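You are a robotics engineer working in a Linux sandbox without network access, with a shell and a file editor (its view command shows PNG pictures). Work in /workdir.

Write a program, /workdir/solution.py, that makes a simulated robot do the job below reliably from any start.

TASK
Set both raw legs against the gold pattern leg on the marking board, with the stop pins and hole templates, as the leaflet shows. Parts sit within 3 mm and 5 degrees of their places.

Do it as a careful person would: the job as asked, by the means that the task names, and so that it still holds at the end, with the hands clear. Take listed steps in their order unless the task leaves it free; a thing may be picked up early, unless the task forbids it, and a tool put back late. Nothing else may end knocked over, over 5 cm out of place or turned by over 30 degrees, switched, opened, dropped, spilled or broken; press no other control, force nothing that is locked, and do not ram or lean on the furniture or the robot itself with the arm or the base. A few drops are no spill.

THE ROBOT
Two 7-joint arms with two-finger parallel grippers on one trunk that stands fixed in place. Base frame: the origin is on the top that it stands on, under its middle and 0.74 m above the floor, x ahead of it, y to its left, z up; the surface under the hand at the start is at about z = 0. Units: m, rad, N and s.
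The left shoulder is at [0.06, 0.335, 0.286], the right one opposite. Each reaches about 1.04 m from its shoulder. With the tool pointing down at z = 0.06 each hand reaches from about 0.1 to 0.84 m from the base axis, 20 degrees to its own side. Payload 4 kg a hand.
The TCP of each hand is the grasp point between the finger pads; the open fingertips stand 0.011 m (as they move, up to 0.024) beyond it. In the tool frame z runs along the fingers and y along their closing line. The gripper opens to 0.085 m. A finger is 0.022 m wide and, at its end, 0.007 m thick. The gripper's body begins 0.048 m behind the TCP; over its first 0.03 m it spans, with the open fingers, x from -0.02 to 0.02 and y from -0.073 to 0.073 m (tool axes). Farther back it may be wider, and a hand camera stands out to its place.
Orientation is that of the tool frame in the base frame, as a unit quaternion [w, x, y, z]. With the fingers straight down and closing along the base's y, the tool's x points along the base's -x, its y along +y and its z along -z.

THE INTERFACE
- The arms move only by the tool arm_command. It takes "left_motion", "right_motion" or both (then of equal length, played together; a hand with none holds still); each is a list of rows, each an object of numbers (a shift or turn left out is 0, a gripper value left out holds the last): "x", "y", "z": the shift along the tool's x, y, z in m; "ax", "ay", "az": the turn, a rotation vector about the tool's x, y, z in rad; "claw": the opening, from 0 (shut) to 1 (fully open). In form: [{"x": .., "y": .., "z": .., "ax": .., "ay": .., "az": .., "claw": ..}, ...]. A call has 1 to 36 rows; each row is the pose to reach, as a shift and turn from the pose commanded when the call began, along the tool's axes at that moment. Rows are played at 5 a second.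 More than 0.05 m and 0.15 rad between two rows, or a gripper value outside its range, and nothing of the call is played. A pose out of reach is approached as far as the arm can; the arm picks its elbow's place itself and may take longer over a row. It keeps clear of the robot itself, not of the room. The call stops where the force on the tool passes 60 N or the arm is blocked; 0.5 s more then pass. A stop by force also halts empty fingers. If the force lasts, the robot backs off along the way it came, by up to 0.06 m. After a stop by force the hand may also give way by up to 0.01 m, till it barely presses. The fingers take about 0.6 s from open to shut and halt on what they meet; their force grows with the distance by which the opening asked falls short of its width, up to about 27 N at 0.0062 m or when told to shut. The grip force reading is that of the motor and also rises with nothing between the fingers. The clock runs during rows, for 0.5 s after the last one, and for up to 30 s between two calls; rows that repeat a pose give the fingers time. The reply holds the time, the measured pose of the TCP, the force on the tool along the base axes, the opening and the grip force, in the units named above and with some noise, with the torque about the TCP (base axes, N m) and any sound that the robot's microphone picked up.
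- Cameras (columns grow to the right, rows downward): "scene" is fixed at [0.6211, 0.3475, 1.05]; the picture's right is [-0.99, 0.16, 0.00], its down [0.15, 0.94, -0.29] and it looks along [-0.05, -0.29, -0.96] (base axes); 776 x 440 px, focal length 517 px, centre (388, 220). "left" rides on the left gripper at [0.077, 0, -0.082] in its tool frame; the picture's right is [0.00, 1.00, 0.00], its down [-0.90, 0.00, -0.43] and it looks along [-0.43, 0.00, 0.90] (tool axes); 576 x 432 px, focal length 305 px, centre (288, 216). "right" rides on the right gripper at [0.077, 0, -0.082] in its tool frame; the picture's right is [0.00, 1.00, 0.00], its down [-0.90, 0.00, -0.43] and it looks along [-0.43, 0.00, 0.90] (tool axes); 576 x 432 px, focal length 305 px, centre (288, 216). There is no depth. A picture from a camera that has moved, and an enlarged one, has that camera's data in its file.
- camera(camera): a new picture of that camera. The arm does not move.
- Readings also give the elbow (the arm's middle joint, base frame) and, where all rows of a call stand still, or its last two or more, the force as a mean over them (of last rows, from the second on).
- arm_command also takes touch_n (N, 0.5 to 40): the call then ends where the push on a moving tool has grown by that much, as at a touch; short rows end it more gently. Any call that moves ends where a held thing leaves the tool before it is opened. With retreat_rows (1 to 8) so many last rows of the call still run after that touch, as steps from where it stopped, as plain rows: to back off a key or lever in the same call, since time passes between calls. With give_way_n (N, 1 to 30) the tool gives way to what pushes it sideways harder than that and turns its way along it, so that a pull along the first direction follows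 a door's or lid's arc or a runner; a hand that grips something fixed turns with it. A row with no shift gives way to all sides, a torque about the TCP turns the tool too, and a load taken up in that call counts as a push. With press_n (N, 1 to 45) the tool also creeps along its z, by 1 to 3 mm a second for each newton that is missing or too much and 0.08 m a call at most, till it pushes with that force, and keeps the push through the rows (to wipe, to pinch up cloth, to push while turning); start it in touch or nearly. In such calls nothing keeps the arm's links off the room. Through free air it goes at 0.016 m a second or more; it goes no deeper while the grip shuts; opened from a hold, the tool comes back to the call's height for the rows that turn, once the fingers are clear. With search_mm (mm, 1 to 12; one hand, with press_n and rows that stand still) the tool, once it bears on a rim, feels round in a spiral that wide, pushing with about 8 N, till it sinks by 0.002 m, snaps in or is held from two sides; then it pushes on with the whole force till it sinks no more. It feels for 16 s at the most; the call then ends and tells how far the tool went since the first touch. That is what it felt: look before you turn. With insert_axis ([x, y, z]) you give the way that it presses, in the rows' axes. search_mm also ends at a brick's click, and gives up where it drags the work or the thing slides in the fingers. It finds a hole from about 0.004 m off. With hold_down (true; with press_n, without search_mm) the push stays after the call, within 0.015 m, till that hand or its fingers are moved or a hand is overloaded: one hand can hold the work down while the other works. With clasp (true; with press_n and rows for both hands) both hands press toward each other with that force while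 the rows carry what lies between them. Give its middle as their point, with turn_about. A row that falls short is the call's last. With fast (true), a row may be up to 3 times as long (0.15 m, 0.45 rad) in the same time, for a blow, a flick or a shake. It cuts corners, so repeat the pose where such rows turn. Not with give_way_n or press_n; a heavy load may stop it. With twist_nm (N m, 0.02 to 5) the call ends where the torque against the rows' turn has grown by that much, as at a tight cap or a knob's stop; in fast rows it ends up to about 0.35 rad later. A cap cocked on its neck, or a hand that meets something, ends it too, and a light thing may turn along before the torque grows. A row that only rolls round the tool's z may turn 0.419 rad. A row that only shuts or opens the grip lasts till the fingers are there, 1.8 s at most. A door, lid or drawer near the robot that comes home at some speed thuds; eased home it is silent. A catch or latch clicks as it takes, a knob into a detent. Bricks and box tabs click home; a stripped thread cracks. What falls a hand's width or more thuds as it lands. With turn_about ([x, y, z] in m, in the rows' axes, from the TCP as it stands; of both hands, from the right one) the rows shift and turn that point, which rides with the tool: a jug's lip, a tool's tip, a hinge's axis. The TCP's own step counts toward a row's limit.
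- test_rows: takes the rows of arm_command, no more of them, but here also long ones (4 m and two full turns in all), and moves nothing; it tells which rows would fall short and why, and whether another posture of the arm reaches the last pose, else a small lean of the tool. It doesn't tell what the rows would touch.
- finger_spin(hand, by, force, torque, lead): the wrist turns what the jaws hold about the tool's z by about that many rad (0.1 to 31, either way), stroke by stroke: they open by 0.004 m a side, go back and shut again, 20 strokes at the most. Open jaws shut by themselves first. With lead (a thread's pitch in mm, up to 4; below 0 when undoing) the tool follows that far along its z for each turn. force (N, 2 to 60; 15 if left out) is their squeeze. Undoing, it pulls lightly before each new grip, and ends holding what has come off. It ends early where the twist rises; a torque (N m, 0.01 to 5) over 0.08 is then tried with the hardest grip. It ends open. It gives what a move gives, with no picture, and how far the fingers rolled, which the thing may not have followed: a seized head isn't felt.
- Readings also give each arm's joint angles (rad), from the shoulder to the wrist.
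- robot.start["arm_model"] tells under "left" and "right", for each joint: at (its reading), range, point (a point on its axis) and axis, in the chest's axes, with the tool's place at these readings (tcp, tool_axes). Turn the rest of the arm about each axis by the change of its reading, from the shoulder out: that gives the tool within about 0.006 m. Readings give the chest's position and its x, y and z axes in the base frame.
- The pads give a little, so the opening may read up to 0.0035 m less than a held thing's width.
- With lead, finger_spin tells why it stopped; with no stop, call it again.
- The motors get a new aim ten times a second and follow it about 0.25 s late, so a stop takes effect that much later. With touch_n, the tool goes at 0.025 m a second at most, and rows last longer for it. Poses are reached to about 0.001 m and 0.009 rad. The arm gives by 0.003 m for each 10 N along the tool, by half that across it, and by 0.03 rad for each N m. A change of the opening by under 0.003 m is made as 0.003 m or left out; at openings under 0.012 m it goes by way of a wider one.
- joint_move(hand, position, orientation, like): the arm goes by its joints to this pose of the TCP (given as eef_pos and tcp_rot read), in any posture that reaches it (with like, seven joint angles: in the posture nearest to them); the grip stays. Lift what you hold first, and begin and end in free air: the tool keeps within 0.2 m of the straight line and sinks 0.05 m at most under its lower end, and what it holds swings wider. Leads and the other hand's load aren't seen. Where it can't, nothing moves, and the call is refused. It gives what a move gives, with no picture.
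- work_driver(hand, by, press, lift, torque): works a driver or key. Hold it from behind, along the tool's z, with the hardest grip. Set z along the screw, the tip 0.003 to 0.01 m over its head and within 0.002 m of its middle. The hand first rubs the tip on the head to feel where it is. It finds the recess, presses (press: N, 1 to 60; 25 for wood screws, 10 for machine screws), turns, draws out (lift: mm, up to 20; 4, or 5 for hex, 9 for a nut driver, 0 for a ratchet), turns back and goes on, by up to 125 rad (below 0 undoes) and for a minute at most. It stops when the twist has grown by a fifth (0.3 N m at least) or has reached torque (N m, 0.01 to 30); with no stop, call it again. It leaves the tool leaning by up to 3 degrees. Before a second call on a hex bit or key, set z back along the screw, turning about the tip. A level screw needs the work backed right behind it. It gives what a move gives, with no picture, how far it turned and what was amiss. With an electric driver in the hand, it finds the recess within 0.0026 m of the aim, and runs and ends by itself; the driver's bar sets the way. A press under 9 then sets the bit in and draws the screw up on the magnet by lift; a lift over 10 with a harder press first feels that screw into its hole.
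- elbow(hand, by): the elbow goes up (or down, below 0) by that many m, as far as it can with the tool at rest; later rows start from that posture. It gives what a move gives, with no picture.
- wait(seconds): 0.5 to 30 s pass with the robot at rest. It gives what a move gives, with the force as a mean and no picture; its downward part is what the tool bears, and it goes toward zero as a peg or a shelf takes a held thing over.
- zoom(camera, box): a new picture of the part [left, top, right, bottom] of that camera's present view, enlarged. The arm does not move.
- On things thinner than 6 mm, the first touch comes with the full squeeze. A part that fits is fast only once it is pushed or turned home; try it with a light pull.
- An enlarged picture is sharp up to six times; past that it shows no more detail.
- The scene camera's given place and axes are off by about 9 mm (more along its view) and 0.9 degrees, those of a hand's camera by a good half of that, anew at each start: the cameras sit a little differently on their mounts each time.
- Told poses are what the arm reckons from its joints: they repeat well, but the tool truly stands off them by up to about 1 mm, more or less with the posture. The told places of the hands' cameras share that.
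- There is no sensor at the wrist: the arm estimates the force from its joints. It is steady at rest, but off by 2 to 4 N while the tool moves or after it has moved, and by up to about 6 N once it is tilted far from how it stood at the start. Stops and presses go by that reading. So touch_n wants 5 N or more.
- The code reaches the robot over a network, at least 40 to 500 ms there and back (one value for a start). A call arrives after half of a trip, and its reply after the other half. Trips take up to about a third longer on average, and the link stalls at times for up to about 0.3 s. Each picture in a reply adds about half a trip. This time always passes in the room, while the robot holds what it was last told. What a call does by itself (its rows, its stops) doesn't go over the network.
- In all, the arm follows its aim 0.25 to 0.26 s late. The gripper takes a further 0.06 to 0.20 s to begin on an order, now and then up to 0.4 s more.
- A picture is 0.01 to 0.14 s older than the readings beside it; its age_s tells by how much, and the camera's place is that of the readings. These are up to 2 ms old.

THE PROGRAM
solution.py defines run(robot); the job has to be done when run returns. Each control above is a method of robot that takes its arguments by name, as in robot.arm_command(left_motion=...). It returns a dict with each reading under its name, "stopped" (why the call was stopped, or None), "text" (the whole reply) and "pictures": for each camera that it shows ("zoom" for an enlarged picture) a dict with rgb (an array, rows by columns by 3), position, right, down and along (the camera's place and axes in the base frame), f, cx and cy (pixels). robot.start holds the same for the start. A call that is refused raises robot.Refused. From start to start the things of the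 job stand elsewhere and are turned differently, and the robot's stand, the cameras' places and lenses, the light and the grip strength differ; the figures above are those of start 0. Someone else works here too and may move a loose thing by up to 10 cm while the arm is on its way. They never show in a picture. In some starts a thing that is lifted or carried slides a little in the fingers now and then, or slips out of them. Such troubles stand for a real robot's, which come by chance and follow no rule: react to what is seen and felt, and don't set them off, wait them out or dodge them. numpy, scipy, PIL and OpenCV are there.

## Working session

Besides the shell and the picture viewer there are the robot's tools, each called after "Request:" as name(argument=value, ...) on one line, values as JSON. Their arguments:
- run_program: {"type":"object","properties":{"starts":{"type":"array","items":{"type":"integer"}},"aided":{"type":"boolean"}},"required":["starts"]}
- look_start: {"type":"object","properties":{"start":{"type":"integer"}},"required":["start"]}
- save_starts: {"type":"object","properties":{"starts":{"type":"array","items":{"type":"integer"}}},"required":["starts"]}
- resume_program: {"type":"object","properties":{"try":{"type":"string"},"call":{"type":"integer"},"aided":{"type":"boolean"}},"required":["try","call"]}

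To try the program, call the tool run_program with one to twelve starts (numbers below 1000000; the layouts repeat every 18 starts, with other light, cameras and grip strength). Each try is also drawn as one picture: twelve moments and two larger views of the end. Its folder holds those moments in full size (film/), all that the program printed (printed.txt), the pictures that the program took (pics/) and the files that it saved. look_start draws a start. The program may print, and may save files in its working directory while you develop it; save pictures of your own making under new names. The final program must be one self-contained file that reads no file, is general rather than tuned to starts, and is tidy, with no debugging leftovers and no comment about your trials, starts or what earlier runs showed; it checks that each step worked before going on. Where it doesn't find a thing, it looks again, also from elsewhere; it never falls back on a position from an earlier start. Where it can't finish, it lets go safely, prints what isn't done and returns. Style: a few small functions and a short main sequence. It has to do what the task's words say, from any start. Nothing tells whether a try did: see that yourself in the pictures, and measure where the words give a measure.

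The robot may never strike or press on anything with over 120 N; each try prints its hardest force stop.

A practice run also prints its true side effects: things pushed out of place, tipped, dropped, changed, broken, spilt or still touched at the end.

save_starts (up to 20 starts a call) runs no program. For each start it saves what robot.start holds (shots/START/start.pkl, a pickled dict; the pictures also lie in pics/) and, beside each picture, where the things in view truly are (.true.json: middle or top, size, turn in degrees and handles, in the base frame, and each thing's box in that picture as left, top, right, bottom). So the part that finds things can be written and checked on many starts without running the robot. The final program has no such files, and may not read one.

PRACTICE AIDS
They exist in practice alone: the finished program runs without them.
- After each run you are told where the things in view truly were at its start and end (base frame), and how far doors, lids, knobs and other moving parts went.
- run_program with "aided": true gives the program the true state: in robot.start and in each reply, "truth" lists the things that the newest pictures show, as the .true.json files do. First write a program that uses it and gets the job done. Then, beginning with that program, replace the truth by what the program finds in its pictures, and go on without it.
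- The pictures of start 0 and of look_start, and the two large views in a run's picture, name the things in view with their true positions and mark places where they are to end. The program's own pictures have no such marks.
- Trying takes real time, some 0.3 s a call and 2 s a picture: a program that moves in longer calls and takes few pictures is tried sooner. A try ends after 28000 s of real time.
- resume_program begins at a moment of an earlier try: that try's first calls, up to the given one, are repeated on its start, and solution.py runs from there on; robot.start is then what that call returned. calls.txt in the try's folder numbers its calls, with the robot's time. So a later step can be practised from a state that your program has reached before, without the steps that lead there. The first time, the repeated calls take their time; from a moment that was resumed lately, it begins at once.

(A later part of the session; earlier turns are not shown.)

```bash
cd /workdir && cat src/30_planning.py
```

```text
# ---------------------------------------------------------------- reach and free room

UPPER_ARM, FOREARM, WRIST_TO_TCP = 0.4208, 0.3145, 0.3095
CAMERA = pose((0.077, 0, -0.082)) @ spin(y=-25.5) @ spin(z=90)
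BACK_OFF = pose((0, 0, -0.06))
FINGER_ROOM, LIFT = 10 * MM, 32 * MM
ALOFT = 0.3                         # above this height the hand is over all things
LINKS = np.array([link for link in product((-1, 0, 1), repeat=4) if 0 < norm(link) < 2])
RANDOM = np.random.default_rng(0)


def posture(shoulder, tools):
    """Joint angles with the elbow up, the elbow and wrist points, and how far the nearest joint limit is."""
    wrist = tools[:, :3, 3] - WRIST_TO_TCP * tools[:, :3, 2]
    x, y, z = (wrist - shoulder).T
    out, span, heading = np.hypot(x, y), np.sqrt(x * x + y * y + z * z), np.arctan2(y, x)
    bend = np.arccos(np.clip((span**2 - UPPER_ARM**2 - FOREARM**2) / (2 * UPPER_ARM * FOREARM), -1, 1))
    lean = np.arctan2(out, z) - np.arctan2(FOREARM * np.sin(bend), UPPER_ARM + FOREARM * np.cos(bend))
    elbow = shoulder + UPPER_ARM * np.c_[np.sin(lean) * x / out, np.sin(lean) * y / out, np.cos(lean)]
    side, ahead = np.c_[-y, x, 0 * z] / out[:, None], unit(wrist - elbow)
    hand = np.stack([np.cross(side, ahead), side, ahead], axis=1) @ tools[:, :3, :3]
    twist, nod = np.arctan2(hand[:, 1, 2], hand[:, 0, 2]), np.arccos(hand[:, 2, 2].clip(-1, 1))
    roll = np.arctan2(-hand[:, 2, 1], hand[:, 2, 0])
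    slack = np.min([2.48 - bend, bend - 0.3, 1.95 - nod, nod - 0.2, 1.8 - abs(twist), 2.75 - abs(roll),
                    2.4 - abs(heading), 5 * (out - 0.15)], axis=0)
    return np.c_[heading, lean, 0 * lean, bend, twist, nod, roll], elbow, wrist, slack


def filled(x, y, z, radius):
    """Balls (x, y, z, radius) that fill a box given in mm."""
    axes = [np.linspace(a + radius, b - radius, int(np.ceil((b - a - 2 * radius) / (1.6 * radius))) + 1)
            for a, b in (x, y, z)]
    return box(*axes) @ np.eye(3, 4) * MM + (0, 0, 0, radius * MM)


@cache
def hand_balls(gap):
    """The hand in its tool frame, as balls; all but the fingers with room to spare."""
    y, tip = gap / 2 / MM, fingertip(gap) / MM
    finger = np.vstack([filled((-11, 11), (y, y + 7), (tip - 38, tip), 3.5),
                        filled((-11, 11), (y, y + 10), (tip - 24, tip - 8), 5),
                        filled((-11, 11), (y, y + 14), (tip - 44, tip - 18), 7),
                        filled((-14, 14), (y + 2, y + 34), (tip - 66, tip - 36), 14),
                        filled((-20, 20), (25, 77), (-100, -38), 20)])
    body = [filled((-28, 28), (-45, 45), (-110, -46), 28), filled((-46, 46), (-46, 46), (-265, -85), 46),
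            filled((-54, 54), (-54, 54), (-364, -230), 54), filled((30, 92), (-54, 54), (-188, -130), 29),
            filled((55, 105), (-25, 25), (-135, -73), 25)]
    return np.vstack([finger, finger * (1, -1, 1, 1), *body])


@cache
def hand_in_view(gap):
    """What the hand hides from its own camera."""
    y, tip = gap / 2 / MM - 1.5, fingertip(gap) / MM
    finger = np.vstack([box((-14, 14), (y, y + 17), [tip + 3]), box((-18, 18), (y, y + 44), [tip - 36]),
                        box((-24, 24), (max(y - 25, 5), 85), [-65])])
    return Kind("hand", Shape([finger, finger * (1, -1, 1), box((-28, 28), (-50, 50), (-70, -46))], bit=1000))


def clearance(balls, things):
    """For each set of balls, the least distance to the table and the things, up to 3 cm."""
    flat = balls.reshape(-1, 4)
    x, y, z, radii = np.float32(flat.T).copy()
    room, reach = np.minimum(z - radii, 0.03), radii + 0.03
    lows, highs = np.array([x, y, z]) - reach, np.array([x, y, z]) + reach
    for thing in things:
        corners = np.float32(apply(thing.pose, thing.kind.shape.corners))[..., None]
        near = np.flatnonzero(((lows < corners.max(0)) & (highs > corners.min(0))).all(0))
        if len(near):
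            distance = thing.kind.shape.distance(apply(inv(thing.pose), flat[near, :3])) - radii[near]
            room[near] = np.minimum(room[near], distance)
    return room.reshape(balls.shape[:-1]).min(-1)


def robot_balls(shoulder, tools, gap, load=None):
    """Hand, load and arm at each of the tool poses. The load's pose is in the tool frame."""
    balls = hand_balls(round(gap, 3))
    if load:
        balls = np.vstack([balls, load.skin @ np.eye(3, 4)])
    _, elbow, wrist, _ = posture(shoulder, tools)
    share = np.linspace(0, 1, 6)[:, None, None]
    links = np.vstack([elbow + share * (wrist - elbow), elbow + 0.45 * share * (shoulder - elbow)]).swapaxes(0, 1)
    sway = 0.03 * (tools[:, 2, 3:] < ALOFT) * np.r_[0 * balls[:, 3], np.linspace(1, 0, 6), np.linspace(1, 0.5, 6)]
    radii = np.r_[balls[:, 3], np.linspace(0.09, 0.06, 6), np.linspace(0.09, 0.07, 6)] + sway
    return np.dstack([np.concatenate([apply(tools, balls[:, :3]), links], axis=1), radii])


def effort(shoulder, tools, gap, things, load=None):
    """How awkward each tool pose is: infinite if it is out of reach or touches something."""
    slack = posture(shoulder, tools)[3]
    room = np.zeros(len(tools))
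    if (slack > 0).any():
        room[slack > 0] = clearance(robot_balls(shoulder, tools[slack > 0], gap, load), things)
    return np.where(room > 1 * MM, 0.006 / (room + 1e-9) + (0.5 - slack).clip(0), np.inf)


def lattice(shoulder, start, goal):
    """Tool poses by four whole numbers: swing about the shoulder, reach, height and turn. The start is at zero.

    Returns the function that gives the poses, and the numbers of the goal."""
    x, y, z = (np.array([start[:3, 3], goal[:3, 3]]) - shoulder).T
    first, last = np.c_[np.arctan2(y, x), np.hypot(x, y), z, (0, 1)]
    turn = turn_of(pose(turn=(0, 0, first[0] - last[0])) @ goal @ inv(start))

    def poses(changes, rounds):
        heading, out, up, share = (first + changes).T
        swing = Rotation.from_rotvec(np.outer(changes[:, 0] + 2 * np.pi * rounds * share, (0, 0, 1)))
        tools = np.tile(start, (len(changes), 1, 1))
        tools[:, :3, :3] = (swing * Rotation.from_rotvec(np.outer(share, turn))).as_matrix() @ start[:3, :3]
        tools[:, :3, 3] = shoulder + np.c_[out * np.cos(heading), out * np.sin(heading), up]
        return tools

    roll = posture(shoulder, poses(np.linspace(0 * first, last - first, 40), 0))[0][:, 6]
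    rounds = round((np.unwrap(roll)[-1] - roll[-1]) / (2 * np.pi))
    mesh = np.array([0.05, 0.022, 0.025, 0.22 / max(norm(turn + (0, 0, 2 * np.pi * rounds)), 0.22)])
    end = ((last - first) / mesh).round().astype(int)
    end[3] = max(end[3], 1)

    def nodes(numbers):
        share = np.where(end != 0, numbers / np.where(end, end, 1), numbers[:, 3:] / end[3]).clip(0, 1)
        return poses(numbers * mesh + share * (last - first - end * mesh), rounds)

    return nodes, end


def harm(tools, load, things):
    """How bad a fall of the load would be from each tool pose: by its height and by what is under it."""
    height = apply(tools, load.skin)[..., 2].min(1)
    ground = apply(tools, load.middle) * (1, 1, 0) @ np.eye(3, 4) + (0, 0, 0.06, 0.03)
    return 15 * height + 30 * (0.03 - clearance(ground, things))


def cheapest_path(tolls, toll_of, first, last, limit):
    """The cheapest chain of cells of the array from first to last, by A* search. Unknown tolls are asked for."""
    def cells(indices):
        return np.transpose(np.unravel_index(indices, tolls.shape))

    flat, links = tolls.reshape(-1), LINKS @ tolls.strides // tolls.itemsize
    start, goal = np.ravel_multi_index(np.transpose([first, last]), tolls.shape)
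    spent, before, front = np.full(flat.size, np.inf), np.zeros(flat.size, int), np.array([start])
    spent[start] = asked = 0
    while len(front) and asked < 50000:
        ahead = norm(cells(front) - last, axis=1)
        outlook = spent[front] + 2.2 * ahead
        if outlook.min() >= min(spent[goal], limit):
            break
        now, front = np.split(front[outlook.argsort()], [2 + len(front) // 30])
        near = now[:, None] + links
        fresh = np.unique(near[np.isnan(flat[near])])
        flat[fresh], asked = toll_of(cells(fresh)) if len(fresh) else 0, asked + len(fresh)
        costs = spent[now, None] + flat[near] * norm(LINKS, axis=1)
        better = np.argwhere(costs < spent[near])
        better = tuple(better[np.argsort(-costs[tuple(better.T)])].T)
        spent[near[better]], before[near[better]] = costs[better], now[better[0]]
        front = np.union1d(front, near[better])
    path = [goal]
    while path[0] != start and np.isfinite(spent[goal]):
        path.insert(0, before[path[0]])
    return cells(path), spent[goal]


def find_way(shoulder, start, goal, gap, things, load=None, limit=np.inf):
    """Poses from start to goal that keep clear of the things, closer together where it is tight, and their cost."""
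    nodes, end = lattice(shoulder, start, goal)
    origin = (12, 12, 2, 1) - np.minimum(end, 0)
    tolls = np.pad(np.full(abs(end) + (23, 23, 13, 1), np.nan), 1, constant_values=np.inf)

    def toll_of(cells):
        tools = nodes(cells - origin)
        costs = effort(shoulder, tools, gap, things, load)
        return 0.3 + costs + 5 * costs**2 + (harm(tools, load, things) if load else 0)

    cramped, blocked = np.isinf(effort(shoulder, np.array([start, goal]), gap, things, load))
    for _ in range(0 if blocked else 12):
        path, cost = cheapest_path(tolls, toll_of, origin, origin + end, limit)
        if np.isinf(cost):
            break
        stretches = [between(a, b, 0.008, 0.04) for a, b in pairwise(nodes(path - origin))]
        costs = [effort(shoulder, stretch, gap, things, load) for stretch in stretches]
        bad = [k for k in range(int(cramped), len(costs)) if np.isinf(costs[k]).any()]
        if not bad:
            way = np.vstack(stretches)
            return way[(np.hstack(costs) > 0.6) | (np.arange(len(way))[::-1] % 3 == 0)], cost
        tolls[tuple(path[max(bad[0], 1)])] = np.inf
    return None, np.inf


@dataclass
class Move:
    """One way to take a thing and set it down at a goal."""
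    arm: "Arm"
    thing: Thing
    grip: Grip                      # in the frame of the thing as it lies
    goal: np.ndarray
    cost: float
    step: Step = None               # the step whose place the goal is, if any


def same_turns(kind):
    return np.array([spin(z=360 * k / kind.turns) for k in range(kind.turns)])


def grip_costs(arm, kind, at, things, lean=90):
    """For each of its like turns and each grip, how awkward it is to come to or leave a thing at that pose."""
    tools = at @ same_turns(kind)[:, None] @ np.array([grip.pose for grip in kind.grips])
    widths, down = np.array([grip.width for grip in kind.grips]), -tools[..., 2, 2]
    slant = abs(tools[..., 2, 1])
    lever = norm((apply(tools, (0, 0, 0.012)) - apply(at, kind.shape.balance))[..., 0, :2], axis=-1)
    costs = np.where((slant < 0.4) & (down > np.cos(np.radians(lean))) & (lever < 0.08),
                     3 * (1 - down) + 4 * slant + (lever / 0.03)**3, np.inf)
    with_it = things + [Thing(kind, at)]
    for width in set(widths):
        for step, lift, gap, around in [(np.eye(4), 0, width + FINGER_ROOM, with_it), (np.eye(4), 0, width, things),
                                        (np.eye(4), LIFT, width, things), (BACK_OFF, 0, width + FINGER_ROOM, with_it)]:
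            left = (widths == width) & np.isfinite(costs)
            if left.any():
                costs[left] += effort(arm.shoulder, raised(tools[left] @ step, lift), gap, around) / 2
    return costs


def free_spots(kind, things, board, count):
    """Random poses in which a thing of that kind could lie on the table with room around it."""
    found = []
    while len(found) < count:
        rest = kind.rests[max(RANDOM.integers(-1, len(kind.rests)), 0)]
        spot = board.pose @ pose(RANDOM.uniform((-0.3, -0.42, 0), (0.16, 0.42, 0))) @ spin(z=RANDOM.uniform(0, 360)) @ rest
        if clearance(apply(spot, kind.shape.skin) * (1, 1, 0) @ np.eye(3, 4) + (0, 0, 0.05, 0.02), things) > 0.025:
            found.append(spot)
    return found


def moves(arms, thing, goal, things, spots, whim):
    """The easiest moves of the thing to the goal; or, with spots, to one of those from which it can get there.

    The whim lets chance weigh in, so that a move that has failed is not made over and over."""
    kind, turns, places = thing.kind, same_turns(thing.kind), np.array([goal, *spots])
    own = np.array([grip.cost for grip in kind.grips])
    taking = np.array([grip_costs(arm, kind, thing.pose, things) for arm in arms]) + own
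    taking += whim * (RANDOM.random((len(arms), 1, 1)) + RANDOM.random((len(arms), 1, len(own))))
    if np.isinf(taking).all():
        return
    setting = np.array([[grip_costs(arm, kind, at, things, 90 if count else kind.lean) for arm in arms]
                        for count, at in enumerate(places)])
    easiest, onward = setting.min(2), np.r_[0, np.full(len(spots), np.inf)]
    for _ in range(3 if spots else 0):
        onward[1:] = 10 + (easiest[1:] + own + (easiest + onward[:, None, None]).min(0)).min((1, 2))
    onward += [4 * difference(thing.pose, at)[0] + 10 * difference(at, goal)[0] for at in places]
    onward[0] += np.inf if spots else 0
    goals = places[:, None, None] @ turns @ inv(turns)[:, None]
    turning = 0.2 * norm(turn_of((inv(thing.pose) @ goals).reshape(-1, 4, 4)), axis=1).reshape(goals.shape[:3])
    total = taking[:, :, None] + setting[:, :, None] + (turning + onward[:, None, None])[:, None, ..., None]
    while np.isfinite(total.min()):
        at, arm, taken, put, grip = best = np.unravel_index(total.argmin(), total.shape)
        yield Move(arms[arm], thing, replace(kind.grips[grip], pose=turns[taken] @ kind.grips[grip].pose),
                   goals[at, taken, put], total[best])
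        total[at, arm] += 0.3
        total[at, arm, :, :, grip] += 0.5
        total[best] = np.inf
```

```bash
cd /workdir && cat src/40_vision.py
```

```text
# ---------------------------------------------------------------- seeing

TONES = np.float32([[1 / 3, 1, 0], [1 / 3, -1, 1], [1 / 3, 0, -1]])


def smoothed(rgb):
    return cv2.GaussianBlur(rgb.astype(np.float32), (0, 0), 0.8) + 10


def tones(rgb):
    """Brightness, redness and yellowness, as logarithms so that shadows keep their colour."""
    return np.log(smoothed(rgb)) @ TONES


def wood_tone(rgb):
    pixels = tones(rgb)[::3, ::3].reshape(-1, 3)
    return np.median(pixels[(pixels[:, 1] > 0.08) & (pixels[:, 2] > 0.1)], axis=0)


def sample(image, pixels):
    flat = pixels.reshape(len(pixels), -1, 2).astype(np.float32)
    return cv2.remap(image, flat, None, cv2.INTER_LINEAR).reshape(pixels.shape[:-1] + image.shape[2:])


class View:
    """A picture from a hand camera, with what is known to be in the way of things in it."""

    def __init__(self, picture, mount, wood, hand):
        axes = np.transpose([picture["right"], picture["down"], picture["along"]])
        self.told = pose(picture["position"], turn_of(axes))
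        self.pose = self.told @ mount
        self.focal, self.centre = picture["f"], np.array([picture["cx"], picture["cy"]]) - 0.5
        self.size = np.array(picture["rgb"].shape[1::-1])
        self.shades, self.image = smoothed(picture["rgb"]), tones(picture["rgb"]) - np.float32(wood)
        self.image[..., 0] -= np.median(self.image[..., 0])
        self.hand = hand

    @property
    def eye(self):
        return self.pose[:3, 3]

    def pixels(self, points):
        seen = (points - self.eye) @ self.pose[:3, :3]
        return seen[..., :2] / np.maximum(seen[..., 2:], 0.01) * self.focal + self.centre

    def scale(self, point):
        """Pixels to a metre at that point."""
        return self.focal / norm(point - self.eye)

    def shows(self, points, things):
        pixels = self.pixels(points)
        shown = ((pixels > 3) & (pixels < self.size - 4)).all(1)
        for thing in [self.hand] + things:
            back = inv(thing.pose)
            shown[shown] = ~thing.kind.shape.hides(apply(back, points[shown]), apply(back, self.eye)[0])
        return shown

    def outline(self, thing, things):
        """The edge bits of the thing that this picture should show."""
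        bits = thing.kind.shape.outline(apply(inv(thing.pose), self.eye)[0])
        return bits[self.shows(apply(thing.pose, thing.kind.shape.at[bits]), things)]

    def colour(self, name):
        """How well each pixel has that colour, from 0 to 1."""
        light, red, yellow = cv2.split(self.image)
        grey = np.minimum((-red - yellow - 0.17) / 0.1, np.minimum(-yellow - 0.04, red + 0.36) / 0.05)
        fits = {"blue": lambda: np.minimum(-red - 0.28, -yellow - 0.25) / 0.08,
                "gold": lambda: np.minimum(yellow - red - 0.1, -red - 0.01) / 0.05,
                "red": lambda: np.minimum(red - 0.8 * yellow - 0.12, red + 0.04) / 0.12,
                "grey": lambda: grey,
                "dark": lambda: np.minimum(np.minimum(-light / 4 - red - yellow - 0.2, 2 * red + 0.72) / 0.12, (0.25 - light) / 0.3),
                "pale": lambda: np.minimum((light - 0.1) / 0.2, np.minimum(-red - 0.06, red + 0.36) / 0.05),
                "wood": lambda: np.minimum((light - 0.06) / 0.15, (0.09 - abs(red)) / 0.04)}
        return fits[name]().clip(0, 1)


EDGE_WEIGHTS = np.float32([1, 2, 2])
RESTING = (0.01, 0.01, 1e-5, 1e-5, 1e-5, 0.2)
UNSURE = (0.01, 0.01, 0.008, 0.01, 0.01, 0.2)
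FALLEN = (0.008, 0.008, 0.002, 0.12, 0.12, 0.2)
ASKEW = (0.003, 0.003, 0.003, 0.05, 0.05, 0.05)
BOLTED = (0.003, 0.003, 0.002, 0.004, 0.004, 0.005)
HELD = (0.004, 0.002, 0.004, 0.015, 0.06, 0.03)


def edge_profiles(view, ends, reach):
    """For bits between two pixel ends: their middles, normals, and the edge strength along each normal."""
    middle, along = ends.mean(0), ends[1] - ends[0]
    normal = unit(along[:, ::-1] * (-1, 1))
    offsets = np.arange(-reach - 1, reach + 2)
    line = middle[:, None] + np.linspace(-0.45, 0.45, 5)[:, None] * along[:, None]
    values = sample(view.shades, line[:, :, None] + offsets[:, None] * normal[:, None, None]).mean(1)
    values = values / (values.mean(1, keepdims=True) + 1) @ TONES
    return middle, normal, norm((values[:, 2:] - values[:, :-2]) * EDGE_WEIGHTS, axis=2)


def match_edges(view, thing, bits, within):
    """The likeliest edge for each bit within about that distance: its pixel, normal and weight."""
    shape, sigma = thing.kind.shape, max(within * view.scale(thing.middle), 1.2)
    ends = view.pixels(apply(thing.pose, shape.at[bits] + shape.half[bits] * [[[-1]], [[1]]]))
    reach = int(2.5 * sigma) + 1
    middle, normal, strength = edge_profiles(view, ends, reach)
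    before, here, after = strength[:, :-2], strength[:, 1:-1], strength[:, 2:]
    offsets = np.arange(1 - reach, reach) + 0.5 * (after - before) / np.maximum(2 * here - before - after, 1e-6)
    merit = ((here >= before) & (here > after)) * here**2 / (here**2 + 0.12**2) * np.exp(-0.5 * (offsets / sigma)**2)
    best = np.arange(len(bits)), (merit * here**0.3).argmax(1)
    length = np.minimum(norm(ends[1] - ends[0], axis=1) / view.scale(thing.middle) / (4 * MM), 1)
    return middle + normal * offsets[best][:, None].clip(-reach, reach), normal, merit[best], length


def fit(scene, spread, things, first):
    """Fit the numbers x, each about 0 +- spread, so that the (view, thing) pairs of scene(x) match the pictures."""
    x, spread = np.zeros(len(spread)), np.asarray(spread)
    bits = [view.outline(thing, things) for view, thing in scene(x)]
    for within in np.geomspace(first, 0.3 * MM, 8) if any(map(len, bits)) else ():
        edges = [match_edges(*pair, shown, within) if len(shown) else None for pair, shown in zip(scene(x), bits)]

        def misses(x):
            return np.concatenate([
                ((view.pixels(apply(thing.pose, thing.kind.shape.at[shown])) - edge[0]) * edge[1]).sum(1)
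                / max(0.5 * within * view.scale(thing.middle), 0.7)
                for (view, thing), shown, edge in zip(scene(x), bits, edges) if edge])

        miss, trust = misses(x), np.concatenate([edge[2] * edge[3] for edge in edges if edge])
        slopes = np.transpose([misses(x + step) - miss for step in np.diag(spread) / 100]) * 100
        step = np.zeros(len(x))
        for _ in range(5):
            weighted = slopes.T * trust / (1 + (miss + slopes @ step)**2) / 4
            step = -np.linalg.solve(weighted @ slopes + np.eye(len(x)), weighted @ miss + x / spread)
        x = x + step * spread
    return x


def offset(views, group, things, spread, first, frame):
    """The motion that brings the group of things to where the pictures show it, spread along the frame's axes."""
    def motion(x):
        return frame @ pose(x[:3], x[3:]) @ inv(frame)

    def scene(x):
        shift = motion(x)
        return [(view, thing.moved(shift)) for view in views for thing in group]

    return motion(fit(scene, spread, things, first))


def refine(views, thing, things, spread, first=2 * MM):
    return thing.moved(offset(views, [thing], things, spread, first, pose(thing.middle)))


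def lower_parts(*things):
    points = np.vstack([thing.skin for thing in things])
    return points[points[:, 2] < points[:, 2].min() + 0.09]


def right_way_round(view, thing):
    """From -1 to 1: whether the thing's light end shows lighter than its dark end."""
    light, dark = sample(view.image, view.pixels(apply(thing.pose, np.array(thing.kind.ends) * MM)))[:, 0]
    return np.clip(light - dark, -1, 1)


def quality(view, thing, things, share=0.15):
    """How well the thing shows where it is thought to be, from 0 to 1, if that share of its outline is in sight."""
    shape, bits = thing.kind.shape, view.outline(thing, things)
    if len(bits) < max(share * len(shape.outline(apply(inv(thing.pose), view.eye)[0])), 10):
        return 0.0
    _, _, merit, length = match_edges(view, thing, bits, 0.5 * MM)
    owner = shape.owner[bits]
    pieces = [owner == k for k in range(len(shape.pieces)) if (owner == k).mean() > 0.12]
    if not pieces:
        return 0.0
    weakest = min(np.average(merit[piece], weights=length[piece]) for piece in pieces)
    colour = sample(view.colour(thing.kind.colour), view.pixels(apply(thing.pose, shape.inner[bits[owner >= 0]]))).mean()
    return np.average(merit, weights=length) * min(1.0, colour / 0.4) * min(1.0, 0.4 + 2 * weakest)


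def edge_maps(view, step):
    """Edge strength for eight directions, spread out by the step in pixels."""
    image = cv2.GaussianBlur(view.image * EDGE_WEIGHTS, (0, 0), max(step / 4, 0.3))
    dx, dy = (cv2.Sobel(image, -1, k, 1 - k) * max(step / 4, 1) / 4 for k in (1, 0))
    strength = (dx * dx + dy * dy).sum(2)
    angle = np.arctan2(2 * (dx * dy).sum(2), (dx * dx - dy * dy).sum(2))
    strength = strength / (strength + 0.15**2)
    wide = np.ones((int(step) | 1,) * 2)
    maps = np.array([cv2.GaussianBlur(cv2.dilate(strength * np.exp(4 * np.cos(angle - k * np.pi / 4) - 4), wide),
                                      (0, 0), step / 3) for k in range(8)])
    return maps - 0.5 * np.array([cv2.blur(one, (int(8 * step),) * 2) for one in maps])


def search(view, kind, rests, spot, reach, things):
    """Poses near the spot, in any of those rests and yaws, that suit the picture best."""
    shape = kind.shape
    step = max(shape.radius / 25, reach / 12)
    grid = box(*[np.arange(-reach, reach + MM / 10, step)] * 2, [0])
    edges, colour = edge_maps(view, max(step * view.scale(spot), 1)), view.colour(kind.colour)
    found = []
    for rest in rests:
        yaws = 360 / (kind.turns if rest[2, 2] > 0.9 else 1)
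        for yaw in np.arange(0, yaws, np.degrees(2 * step / shape.radius)):
            at = spin(z=yaw) @ rest
            at = shifted(at, (spot - apply(at, shape.balance)[0]) * (1, 1, 0))
            bits = view.outline(Thing(kind, at), things)
            if len(bits) < 12:
                continue
            length = norm(shape.half[bits], axis=1).cumsum()
            bits = bits[np.searchsorted(length, np.linspace(0, length[-1], 90))]
            points = apply(at, shape.at[bits])
            along = view.pixels(apply(at, shape.at[bits] + shape.half[bits])) - view.pixels(points)
            way = (np.arctan2(along[:, 1], along[:, 0]) * 8 / np.pi + 4).round().astype(int) % 8
            u, v = view.pixels(points + grid[:, None]).round().clip(0, view.size - 1).astype(int).transpose(2, 0, 1)
            inner = sample(colour, view.pixels(apply(at, shape.inner[bits[::2]]) + grid[:, None]))
            score = edges[way, v, u].mean(1) + 0.3 * inner.mean(1)
            found.append((score.max(), Thing(kind, shifted(at, grid[score.argmax()]))))
    best = [thing for _, thing in sorted(found, key=lambda pair: -pair[0])[:5]]
    return best + [thing.moved(pose(thing.middle) @ spin(z=180) @ pose(-thing.middle)) for thing in best[:3]], step


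def spots(view, kind, centre, things, floor):
    """Places around the centre, just over the floor, with a patch of the kind's colour and size."""
    cell = max(kind.shape.radius / 12, 3 * MM)
    axis = np.arange(-0.45, 0.45, cell)
    points = box(axis, axis, [min(kind.shape.middle[2], 0.015)]) + centre * (1, 1, 0)
    points[:, 2] += floor(points)
    colour = sample(view.colour(kind.colour), view.pixels(points).reshape(len(axis), -1, 2)).ravel()
    colour[colour > 0] *= view.shows(points[colour > 0], things)
    size = np.ptp(kind.shape.corners, axis=0)[:2].mean() / cell
    near, far = (cv2.GaussianBlur(colour.reshape(len(axis), -1), (0, 0), size * k) for k in (0.35, 1.0))
    score = near - 0.8 * far
    peaks = np.flatnonzero((score == cv2.dilate(score, np.ones((int(size) | 1,) * 2))) & (score > 0.1))
    return points[peaks[np.argsort(-score.ravel()[peaks])]]
```

```bash
cd /workdir && cat src/50_arm.py src/60_bench.py
```

```text
# ---------------------------------------------------------------- one arm

class Arm:
    def __init__(self, robot, side):
        self.robot, self.side = robot, side
        points = np.array(robot.start["arm_model"][side]["point"]) + robot.start["chest position"]
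        self.shoulder = np.r_[points[0, :2], points[1, 2]]
        self.mount, self.wood = np.eye(4), wood_tone(robot.start["pictures"][side]["rgb"])
        self.load = None            # what the fingers hold, with its pose in the tool frame
        self.board_views, self.parked = [], False
        self.read(robot.start)

    def read(self, reply):
        turn = Rotation.from_quat(np.roll(reply[f"{self.side}_tcp_rot"], -1)).as_rotvec()
        self.tool = pose(reply[f"{self.side}_eef_pos"], turn)
        self.gap, self.elbow = reply[f"{self.side}_finger_gap"], np.array(reply[f"{self.side}_elbow"])

    def call(self, control, **arguments):
        """Use a control of the robot; tell whether it ran to its end."""
        try:
            reply = control(**arguments)
        except self.robot.Refused:
            return False
        self.read(reply)
        self.parked = False
        return not reply["stopped"]

    def play(self, rows, **options):
        gap = self.gap
        arrived = self.call(self.robot.arm_command, **{f"{self.side}_motion": rows}, **options)
        if self.load and self.gap < max(gap, 0.008) - 4 * MM:
            name, self.load = self.load.kind.name, None
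            raise Trouble(f"the {name} slipped out of the fingers")
        return arrived

    def follow(self, way, **options):
        """Go through the poses and come to rest, with the elbow kept up; tell whether nothing stopped the hand."""
        for part in np.array_split(way, len(way) // (14 if self.load else 8) + 1):
            if not self.load and min(self.tool[2, 3], *part[:, 2, 3]) > ALOFT and self.swing(part[-1]):
                continue
            steps = inv(self.tool) @ np.vstack([part, part[[-1, -1]]])
            rows = [dict(zip(("x", "y", "z", "ax", "ay", "az"), map(float, np.r_[step[:3, 3], turn_of(step)])))
                    for step in steps]
            if not self.play(rows, **options):
                return False
            if not options and norm(self.elbow - posture(self.shoulder, self.tool[None])[1]) > 0.06:
                self.call(self.robot.elbow, hand=self.side, by=0.3)
        return True

    def slide(self, goal, step=0.01, **options):
        return self.follow(between(self.tool, goal, step, 0.05), **options)

    def set_gap(self, gap):
        self.play([{"claw": float(np.clip(gap / 0.085, 0, 1))}] * 3)

    def swing(self, tool):
        """Bring the arm by its joints, in free air, to that pose in the posture that the plans count on."""
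        signs = (-1, 1, 1, 1, 1, 1, 1) if self.side == "left" else (1, 1, -1, 1, -1, 1, -1)
        like = posture(self.shoulder, tool[None])[0][0] * signs
        turn = np.roll(Rotation.from_matrix(tool[:3, :3]).as_quat(), 1)
        return self.call(self.robot.joint_move, hand=self.side, position=tool[:3, 3].tolist(),
                         orientation=turn.tolist(), like=like.tolist())

    def body(self):
        """The arm where it is now, as something for the other arm to keep clear of."""
        wrist = apply(self.tool, (0, 0, -WRIST_TO_TCP))[0]
        cube = box(*[(-0.05, 0.05)] * 3)
        links = [np.vstack([a + cube, b + cube]) for a, b in [(self.shoulder, self.elbow), (self.elbow, wrist)]]
        hand = apply(self.tool, box((-0.05, 0.1), (-0.075, 0.075), (-0.36, 0.025)))
        return Thing(Kind("arm", Shape([piece / MM for piece in links + [hand]], bit=1000)), np.eye(4))

    def view_of(self, picture):
        return View(picture, self.mount, self.wood, Thing(hand_in_view(round(self.gap, 3)), self.tool))

    def picture(self):
        return self.view_of(self.robot.camera(camera=self.side)["pictures"][self.side])

    def close_up(self, view, points, spare):
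        """An enlarged picture of those points of the view, with so much to spare around them."""
        pixels, spare = view.pixels(points).clip(0, view.size), spare * view.scale(points.mean(0))
        low, high = pixels.min(0) - spare, pixels.max(0) + spare
        half = view.size / 2 * np.clip(((high - low) / view.size).max(), 1 / 6, 1)
        middle = ((low + high) / 2).clip(half, view.size - half)
        frame = np.r_[middle - half, middle + half].round().astype(int).tolist()
        return self.view_of(self.robot.zoom(camera=self.side, box=frame)["pictures"]["zoom"])

    def pictures(self, *things):
        """The whole view, and a close one of the lower parts of the things."""
        view = self.picture()
        return [view, self.close_up(view, lower_parts(*things), 0.012)]


# ---------------------------------------------------------------- finding things

SURE = 0.45
LOOKOUTS = [(0.2, 0), (0, -0.3), (0, 0.3), (-0.15, -0.2), (0.05, -0.45), (-0.1, 0.2), (0.1, 0.4), (-0.1, 0)]


def any_side():
    return RANDOM.uniform(0, 2 * np.pi)


class Bench:
    """The two arms and what is known of the things around them."""

    def __init__(self, robot):
        self.arms = [Arm(robot, "left"), Arm(robot, "right")]
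        self.wanted = {LEAFLET: 1, GOLD: 1, RAW: 2, BLOCK: 1, TEMPLATE: 2, PIN: 2}
        self.things = [Thing(STAND, np.eye(4))]
        self.board = None
        self.seated = {}            # the part of each step that is done
        self.thorough = False       # whether things may lie askew or on each other
        self.setbacks = 0           # since a part was last seated

    def besides(self, thing):
        return [other for other in self.things if other is not thing]

    def loose(self):
        return [thing for thing in self.things if thing.kind in self.wanted and thing not in self.seated.values()]

    def missing(self, kind):
        return self.wanted[kind] > sum(thing.kind is kind for thing in self.things)

    def other(self, arm):
        return self.arms[arm is self.arms[0]]

    def travel(self, arm, *goals):
        """Move the hand, with what it holds, clear of everything to the first goal that it can get to."""
        things = self.things + [self.other(arm).body()]
        free = np.array(goals)[np.isfinite(effort(arm.shoulder, np.array(goals), arm.gap, things, arm.load))]
        for goal in free[:8]:
            way, _ = find_way(arm.shoulder, arm.tool, goal, arm.gap, things, arm.load)
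            if way is not None:
                break
        else:
            raise Trouble("there is no free way")
        if not arm.follow(way) or difference(arm.tool, goal)[0] > 0.01:
            raise Trouble("the arm did not get there")

    def park(self, arm):
        """Fold the arm up, as far to its own side as there is room."""
        if not arm.parked:
            self.travel(arm, *[pose(arm.shoulder) @ spin(z=heading) @ pose((0.25, 0, 0.15)) @ spin(x=180)
                               for heading in np.sign(arm.shoulder[1]) * np.arange(90, -31, -15)])
            arm.parked = True

    def look_at(self, point, arms=None, side=None, height=0.43):
        """Bring a camera to that height over the point, if wished from that side; return its arm."""
        turns = np.array([spin(180, tilt, yaw) for tilt, yaw in product(range(-30, 61, 15), range(0, 360, 20))])
        cameras = turns @ CAMERA
        sights = cameras[:, :3, 2]
        lengths = height / -np.minimum(sights[:, 2], -0.1)
        tools = shifted(turns, point - lengths[:, None] * sights - cameras[:, :3, 3])
        wish = unit(np.r_[(0, 0) if side is None else -0.6 * np.array([np.cos(side), np.sin(side)]), -1])
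        costs = {arm: effort(arm.shoulder, tools, 0.085, self.things) + 3 * norm(sights - wish, axis=1)
                 + norm(tools[:, :3, 3] - arm.shoulder, axis=1) + 0.15 * norm(turn_of(inv(arm.tool) @ tools), axis=1)
                 + 0.3 * arm.parked for arm in arms or self.arms}
        arm = min(costs, key=lambda arm: costs[arm].min())
        if self.board:
            self.park(self.other(arm))
        self.travel(arm, *tools[np.argsort(costs[arm])[:40:2]])
        return arm

    def has_room(self, thing):
        others = [other for other in self.things if (thing.kind, other.kind) != (PIN, BLOCK) and other.kind is not WALL]
        return all(norm(thing.middle - other.middle) > 0.012
                   and other.kind.shape.distance(apply(inv(other.pose), thing.skin)).min() > -4 * MM for other in others)

    def settled(self, view, thing):
        """The thing, fitted with any tilt and moved along the line of sight till it lies on something."""
        for first in (6 * MM, 3 * MM, 2 * MM):
            shifts = np.arange(-0.05, 0.02, MM)[:, None] * unit(thing.middle - view.eye)
            touching = clearance((thing.skin + shifts[:, None]) @ np.eye(3, 4), self.things) < 0
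            thing = refine([view], thing.moved(pose(shifts[touching.argmax()])), self.things, FALLEN, first)
        return thing

    def identify(self, arm, view, kind, spot, rests):
        """The thing of that kind near the spot, or None."""
        reach = 0.012 + kind.shape.radius / 3
        close = arm.close_up(view, spot[None], kind.shape.radius + reach)
        floor = self.floor_under(spot[None])[0] * (rests is kind.rests)
        candidates, step = search(close, kind, raised(rests, floor), spot, reach, self.things)
        fitted = [refine([close], thing, self.things, RESTING if self.board else UNSURE, step) for thing in candidates]
        marks = {thing: quality(close, thing, self.things, 0.5) for thing in fitted if self.has_room(thing)}
        if self.thorough:
            fallen = [self.settled(close, thing) for thing in fitted]
            marks.update({thing: quality(close, thing, self.things, 0.5) - 0.1 for thing in fallen if self.has_room(thing)})
        return max((thing for thing in marks if marks[thing] > SURE), default=None,
                   key=lambda thing: marks[thing] + 0.15 * right_way_round(close, thing))

    def locate(self, views, thing):
        """Measure anew where a loose thing is; tell whether it shows there."""
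        at_rest = any(np.allclose(thing.pose[2], rest[2], atol=5e-4) for rest in thing.kind.rests)
        found = refine(views, thing, self.things, RESTING if at_rest else ASKEW, 3 * MM)
        seen = max(quality(view, found, self.besides(thing)) for view in views) > SURE
        if seen:
            thing.pose = found.pose
        return seen

    def place_of(self, step):
        return Thing(step.kind, self.board.pose @ step.place)

    def drift(self, views, part, without=None):
        """How the board with its seated parts shows moved in these pictures, near the part."""
        group = [self.board] + [thing for thing in self.seated.values() if thing is not without]
        return offset(views, group, self.besides(without) + [part], BOLTED, 3 * MM, pose(part.middle))

    def sight_seat(self, arm, view, step):
        """The part that a close look shows at or near the step's place, or None, and whether it sits well."""
        part, known = self.place_of(step), self.seated.get(step)
        views = [view, arm.close_up(view, lower_parts(part), 0.012)]
        drift = self.drift(views, part, known)
        found = refine(views, part.moved(drift), self.besides(known), ASKEW, 3 * MM)
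        if max(quality(view, found, self.besides(known)) for view in views) < SURE:
            return None, False
        found = found.moved(inv(drift))
        near = norm((found.middle - part.middle) * (1, 1, 0.35)) < 2.5 * MM
        return found, near and difference(found.pose, part.pose)[1] < np.radians(4)

    def seat(self, step):
        self.seated[step] = self.place_of(step)
        self.things.append(self.seated[step])
        self.setbacks = 0

    def floor_under(self, points):
        """The height of the board under the points that are over it, and zero for the others."""
        if not self.board:
            return np.zeros(len(points))
        return 0.016 * (abs(apply(inv(self.board.pose), points)[:, :2]).max(1) < 0.12)

    def could_be_at(self, kind, spot):
        x, y, _ = apply(inv(self.board.pose), spot)[0]
        free = self.thorough or clearance(np.r_[spot[:2], 0.012, 0][None], self.things) > 6 * MM
        return free and (0.15 < x < 0.45 if kind is LEAFLET else -0.4 < x < 0.33) and abs(y) < 0.62

    def detect(self, arm, centre):
        """Bring what is known of the things around the centre up to date with the arm's camera."""
        view = arm.picture()
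        for thing in self.loose():
            if (view.shows(thing.skin, self.besides(thing)).mean() > 0.8 and not self.locate([view], thing)
                    and not self.locate([arm.close_up(view, thing.skin, 0.012)], thing)):
                self.things.remove(thing)
        for step in STEPS:
            if step not in self.seated and self.missing(step.kind) and quality(view, self.place_of(step), self.things) > 0.2:
                part, sits = self.sight_seat(arm, view, step)
                if sits:
                    self.seat(step)
                elif part and self.has_room(part):
                    self.things.append(part)
        for kind in filter(self.missing, self.wanted):
            places = [(spot, kind.rests) for spot in spots(view, kind, centre, self.things, self.floor_under)
                      if self.could_be_at(kind, spot)]
            if kind is PIN:
                places = [(hole, [pose((0, 0, 0.008))]) for block in self.things if block.kind is BLOCK
                          for hole in apply(block.pose, [(-0.025, 0, 0.03), (0.025, 0, 0.03)])] + places
            for spot, rests in places[:8]:
                if self.missing(kind) and view.shows(spot[None], self.things)[0]:
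                    self.things += filter(None, [self.identify(arm, view, kind, spot, rests)])

    def survey(self, first, side=None):
        """Look at the first point, and then over the bench from ever other sides till every thing is found."""
        centres = [first * (1, 1, 0)] * (3 if self.thorough else 1)
        for turn, centre in enumerate([*centres, *apply(self.board.pose, np.array(2 * LOOKOUTS) @ np.eye(2, 3))]):
            self.thorough |= turn > len(LOOKOUTS)
            with suppress(Trouble):
                self.detect(self.look_at(centre, side=side), centre)
            if not any(map(self.missing, self.wanted)):
                break
            side = any_side() if self.thorough or turn > 2 else None
        self.wanted.update({kind: 0 for kind in (LEAFLET, BLOCK) if self.missing(kind)})
        self.thorough = True

    def find_anew(self, arm, part):
        """Raise the hand clear of where the part was let go, and see where it and all others are now."""
        self.things.append(part)
        with suppress(Trouble):
            self.look_at(part.middle * (1, 1, 0), [arm])
        self.things.remove(part)
        self.inspect()
        self.survey(part.middle, any_side())

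    def inspect(self):
        """Look at the seated parts, from all sides if need be, and forget those that never show in their seats."""
        doubtful = list(self.seated)
        for side in (None, *any_side() + np.pi * np.array([0, 1, 0.5, 1.5])):
            if doubtful:
                with suppress(Trouble):
                    arm = self.look_at(self.board.middle, side=side)
                    view = arm.picture()
                    doubtful = [step for step in doubtful if not self.sight_seat(arm, view, step)[1]]
        for step in doubtful:
            self.things.remove(self.seated.pop(step))

    def find_board(self):
        for arm in self.arms:
            arm.slide(raised(arm.tool, max(0.37 - arm.tool[2, 3], 0)), 0.025)
            arm.swing(pose(arm.tool[:3, 3]) @ spin(x=180))
        arm = self.arms[0]
        for x, y in [(0.38, 0.0), (0.45, 0.1), (0.3, 0.2), (0.35, -0.1)]:
            view = self.look_at(np.array([x, y, 0]), [arm], side=np.pi / 2).picture()
            for spot in spots(view, BOARD, np.array([0.4, 0, 0]), self.things, self.floor_under)[:2]:
                self.board = self.identify(arm, view, BOARD, spot, BOARD.rests)
                if self.board:
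                    self.board.pose = pose(self.board.pose[:3, 3] * (1, 1, 0), turn_of(self.board.pose) * (0, 0, 1))
                    shoulders = apply(inv(self.board.pose), [arm.shoulder for arm in self.arms])
                    wall = self.board.pose @ pose((max(0.42, shoulders[:, 0].max() + 0.105), 0, 0))
                    self.things += [self.board, Thing(WALL, wall)]
                    return
        raise Trouble("the marking board is not to be seen")

    def calibrate(self, arm, height):
        """Learn from more pictures of the board, taken from two sides, how the camera sits on the hand."""
        views, first = arm.board_views, self.board.pose
        toward = np.arctan2(*(arm.shoulder - self.board.middle)[1::-1])
        for side in (-1.4, 1.4):
            self.look_at(self.board.middle, [arm], toward + side, height)
            views.append(arm.close_up(arm.picture(), self.board.skin, 0.02))

        def scene(x):
            for view in views:
                view.pose = view.told @ arm.mount @ pose(x[:3], x[3:6])
            return [(view, Thing(BOARD, first @ pose((x[6], x[7], 0), (0, 0, x[8])))) for view in views]

        x = fit(scene, [0.004, 0.004, 0.007, 0.01, 0.01, 0.01, 0.01, 0.01, 0.02], self.things, 8 * MM)
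        self.board.pose = scene(x)[0][1].pose
        arm.mount = arm.mount @ pose(x[:3], x[3:6])
```

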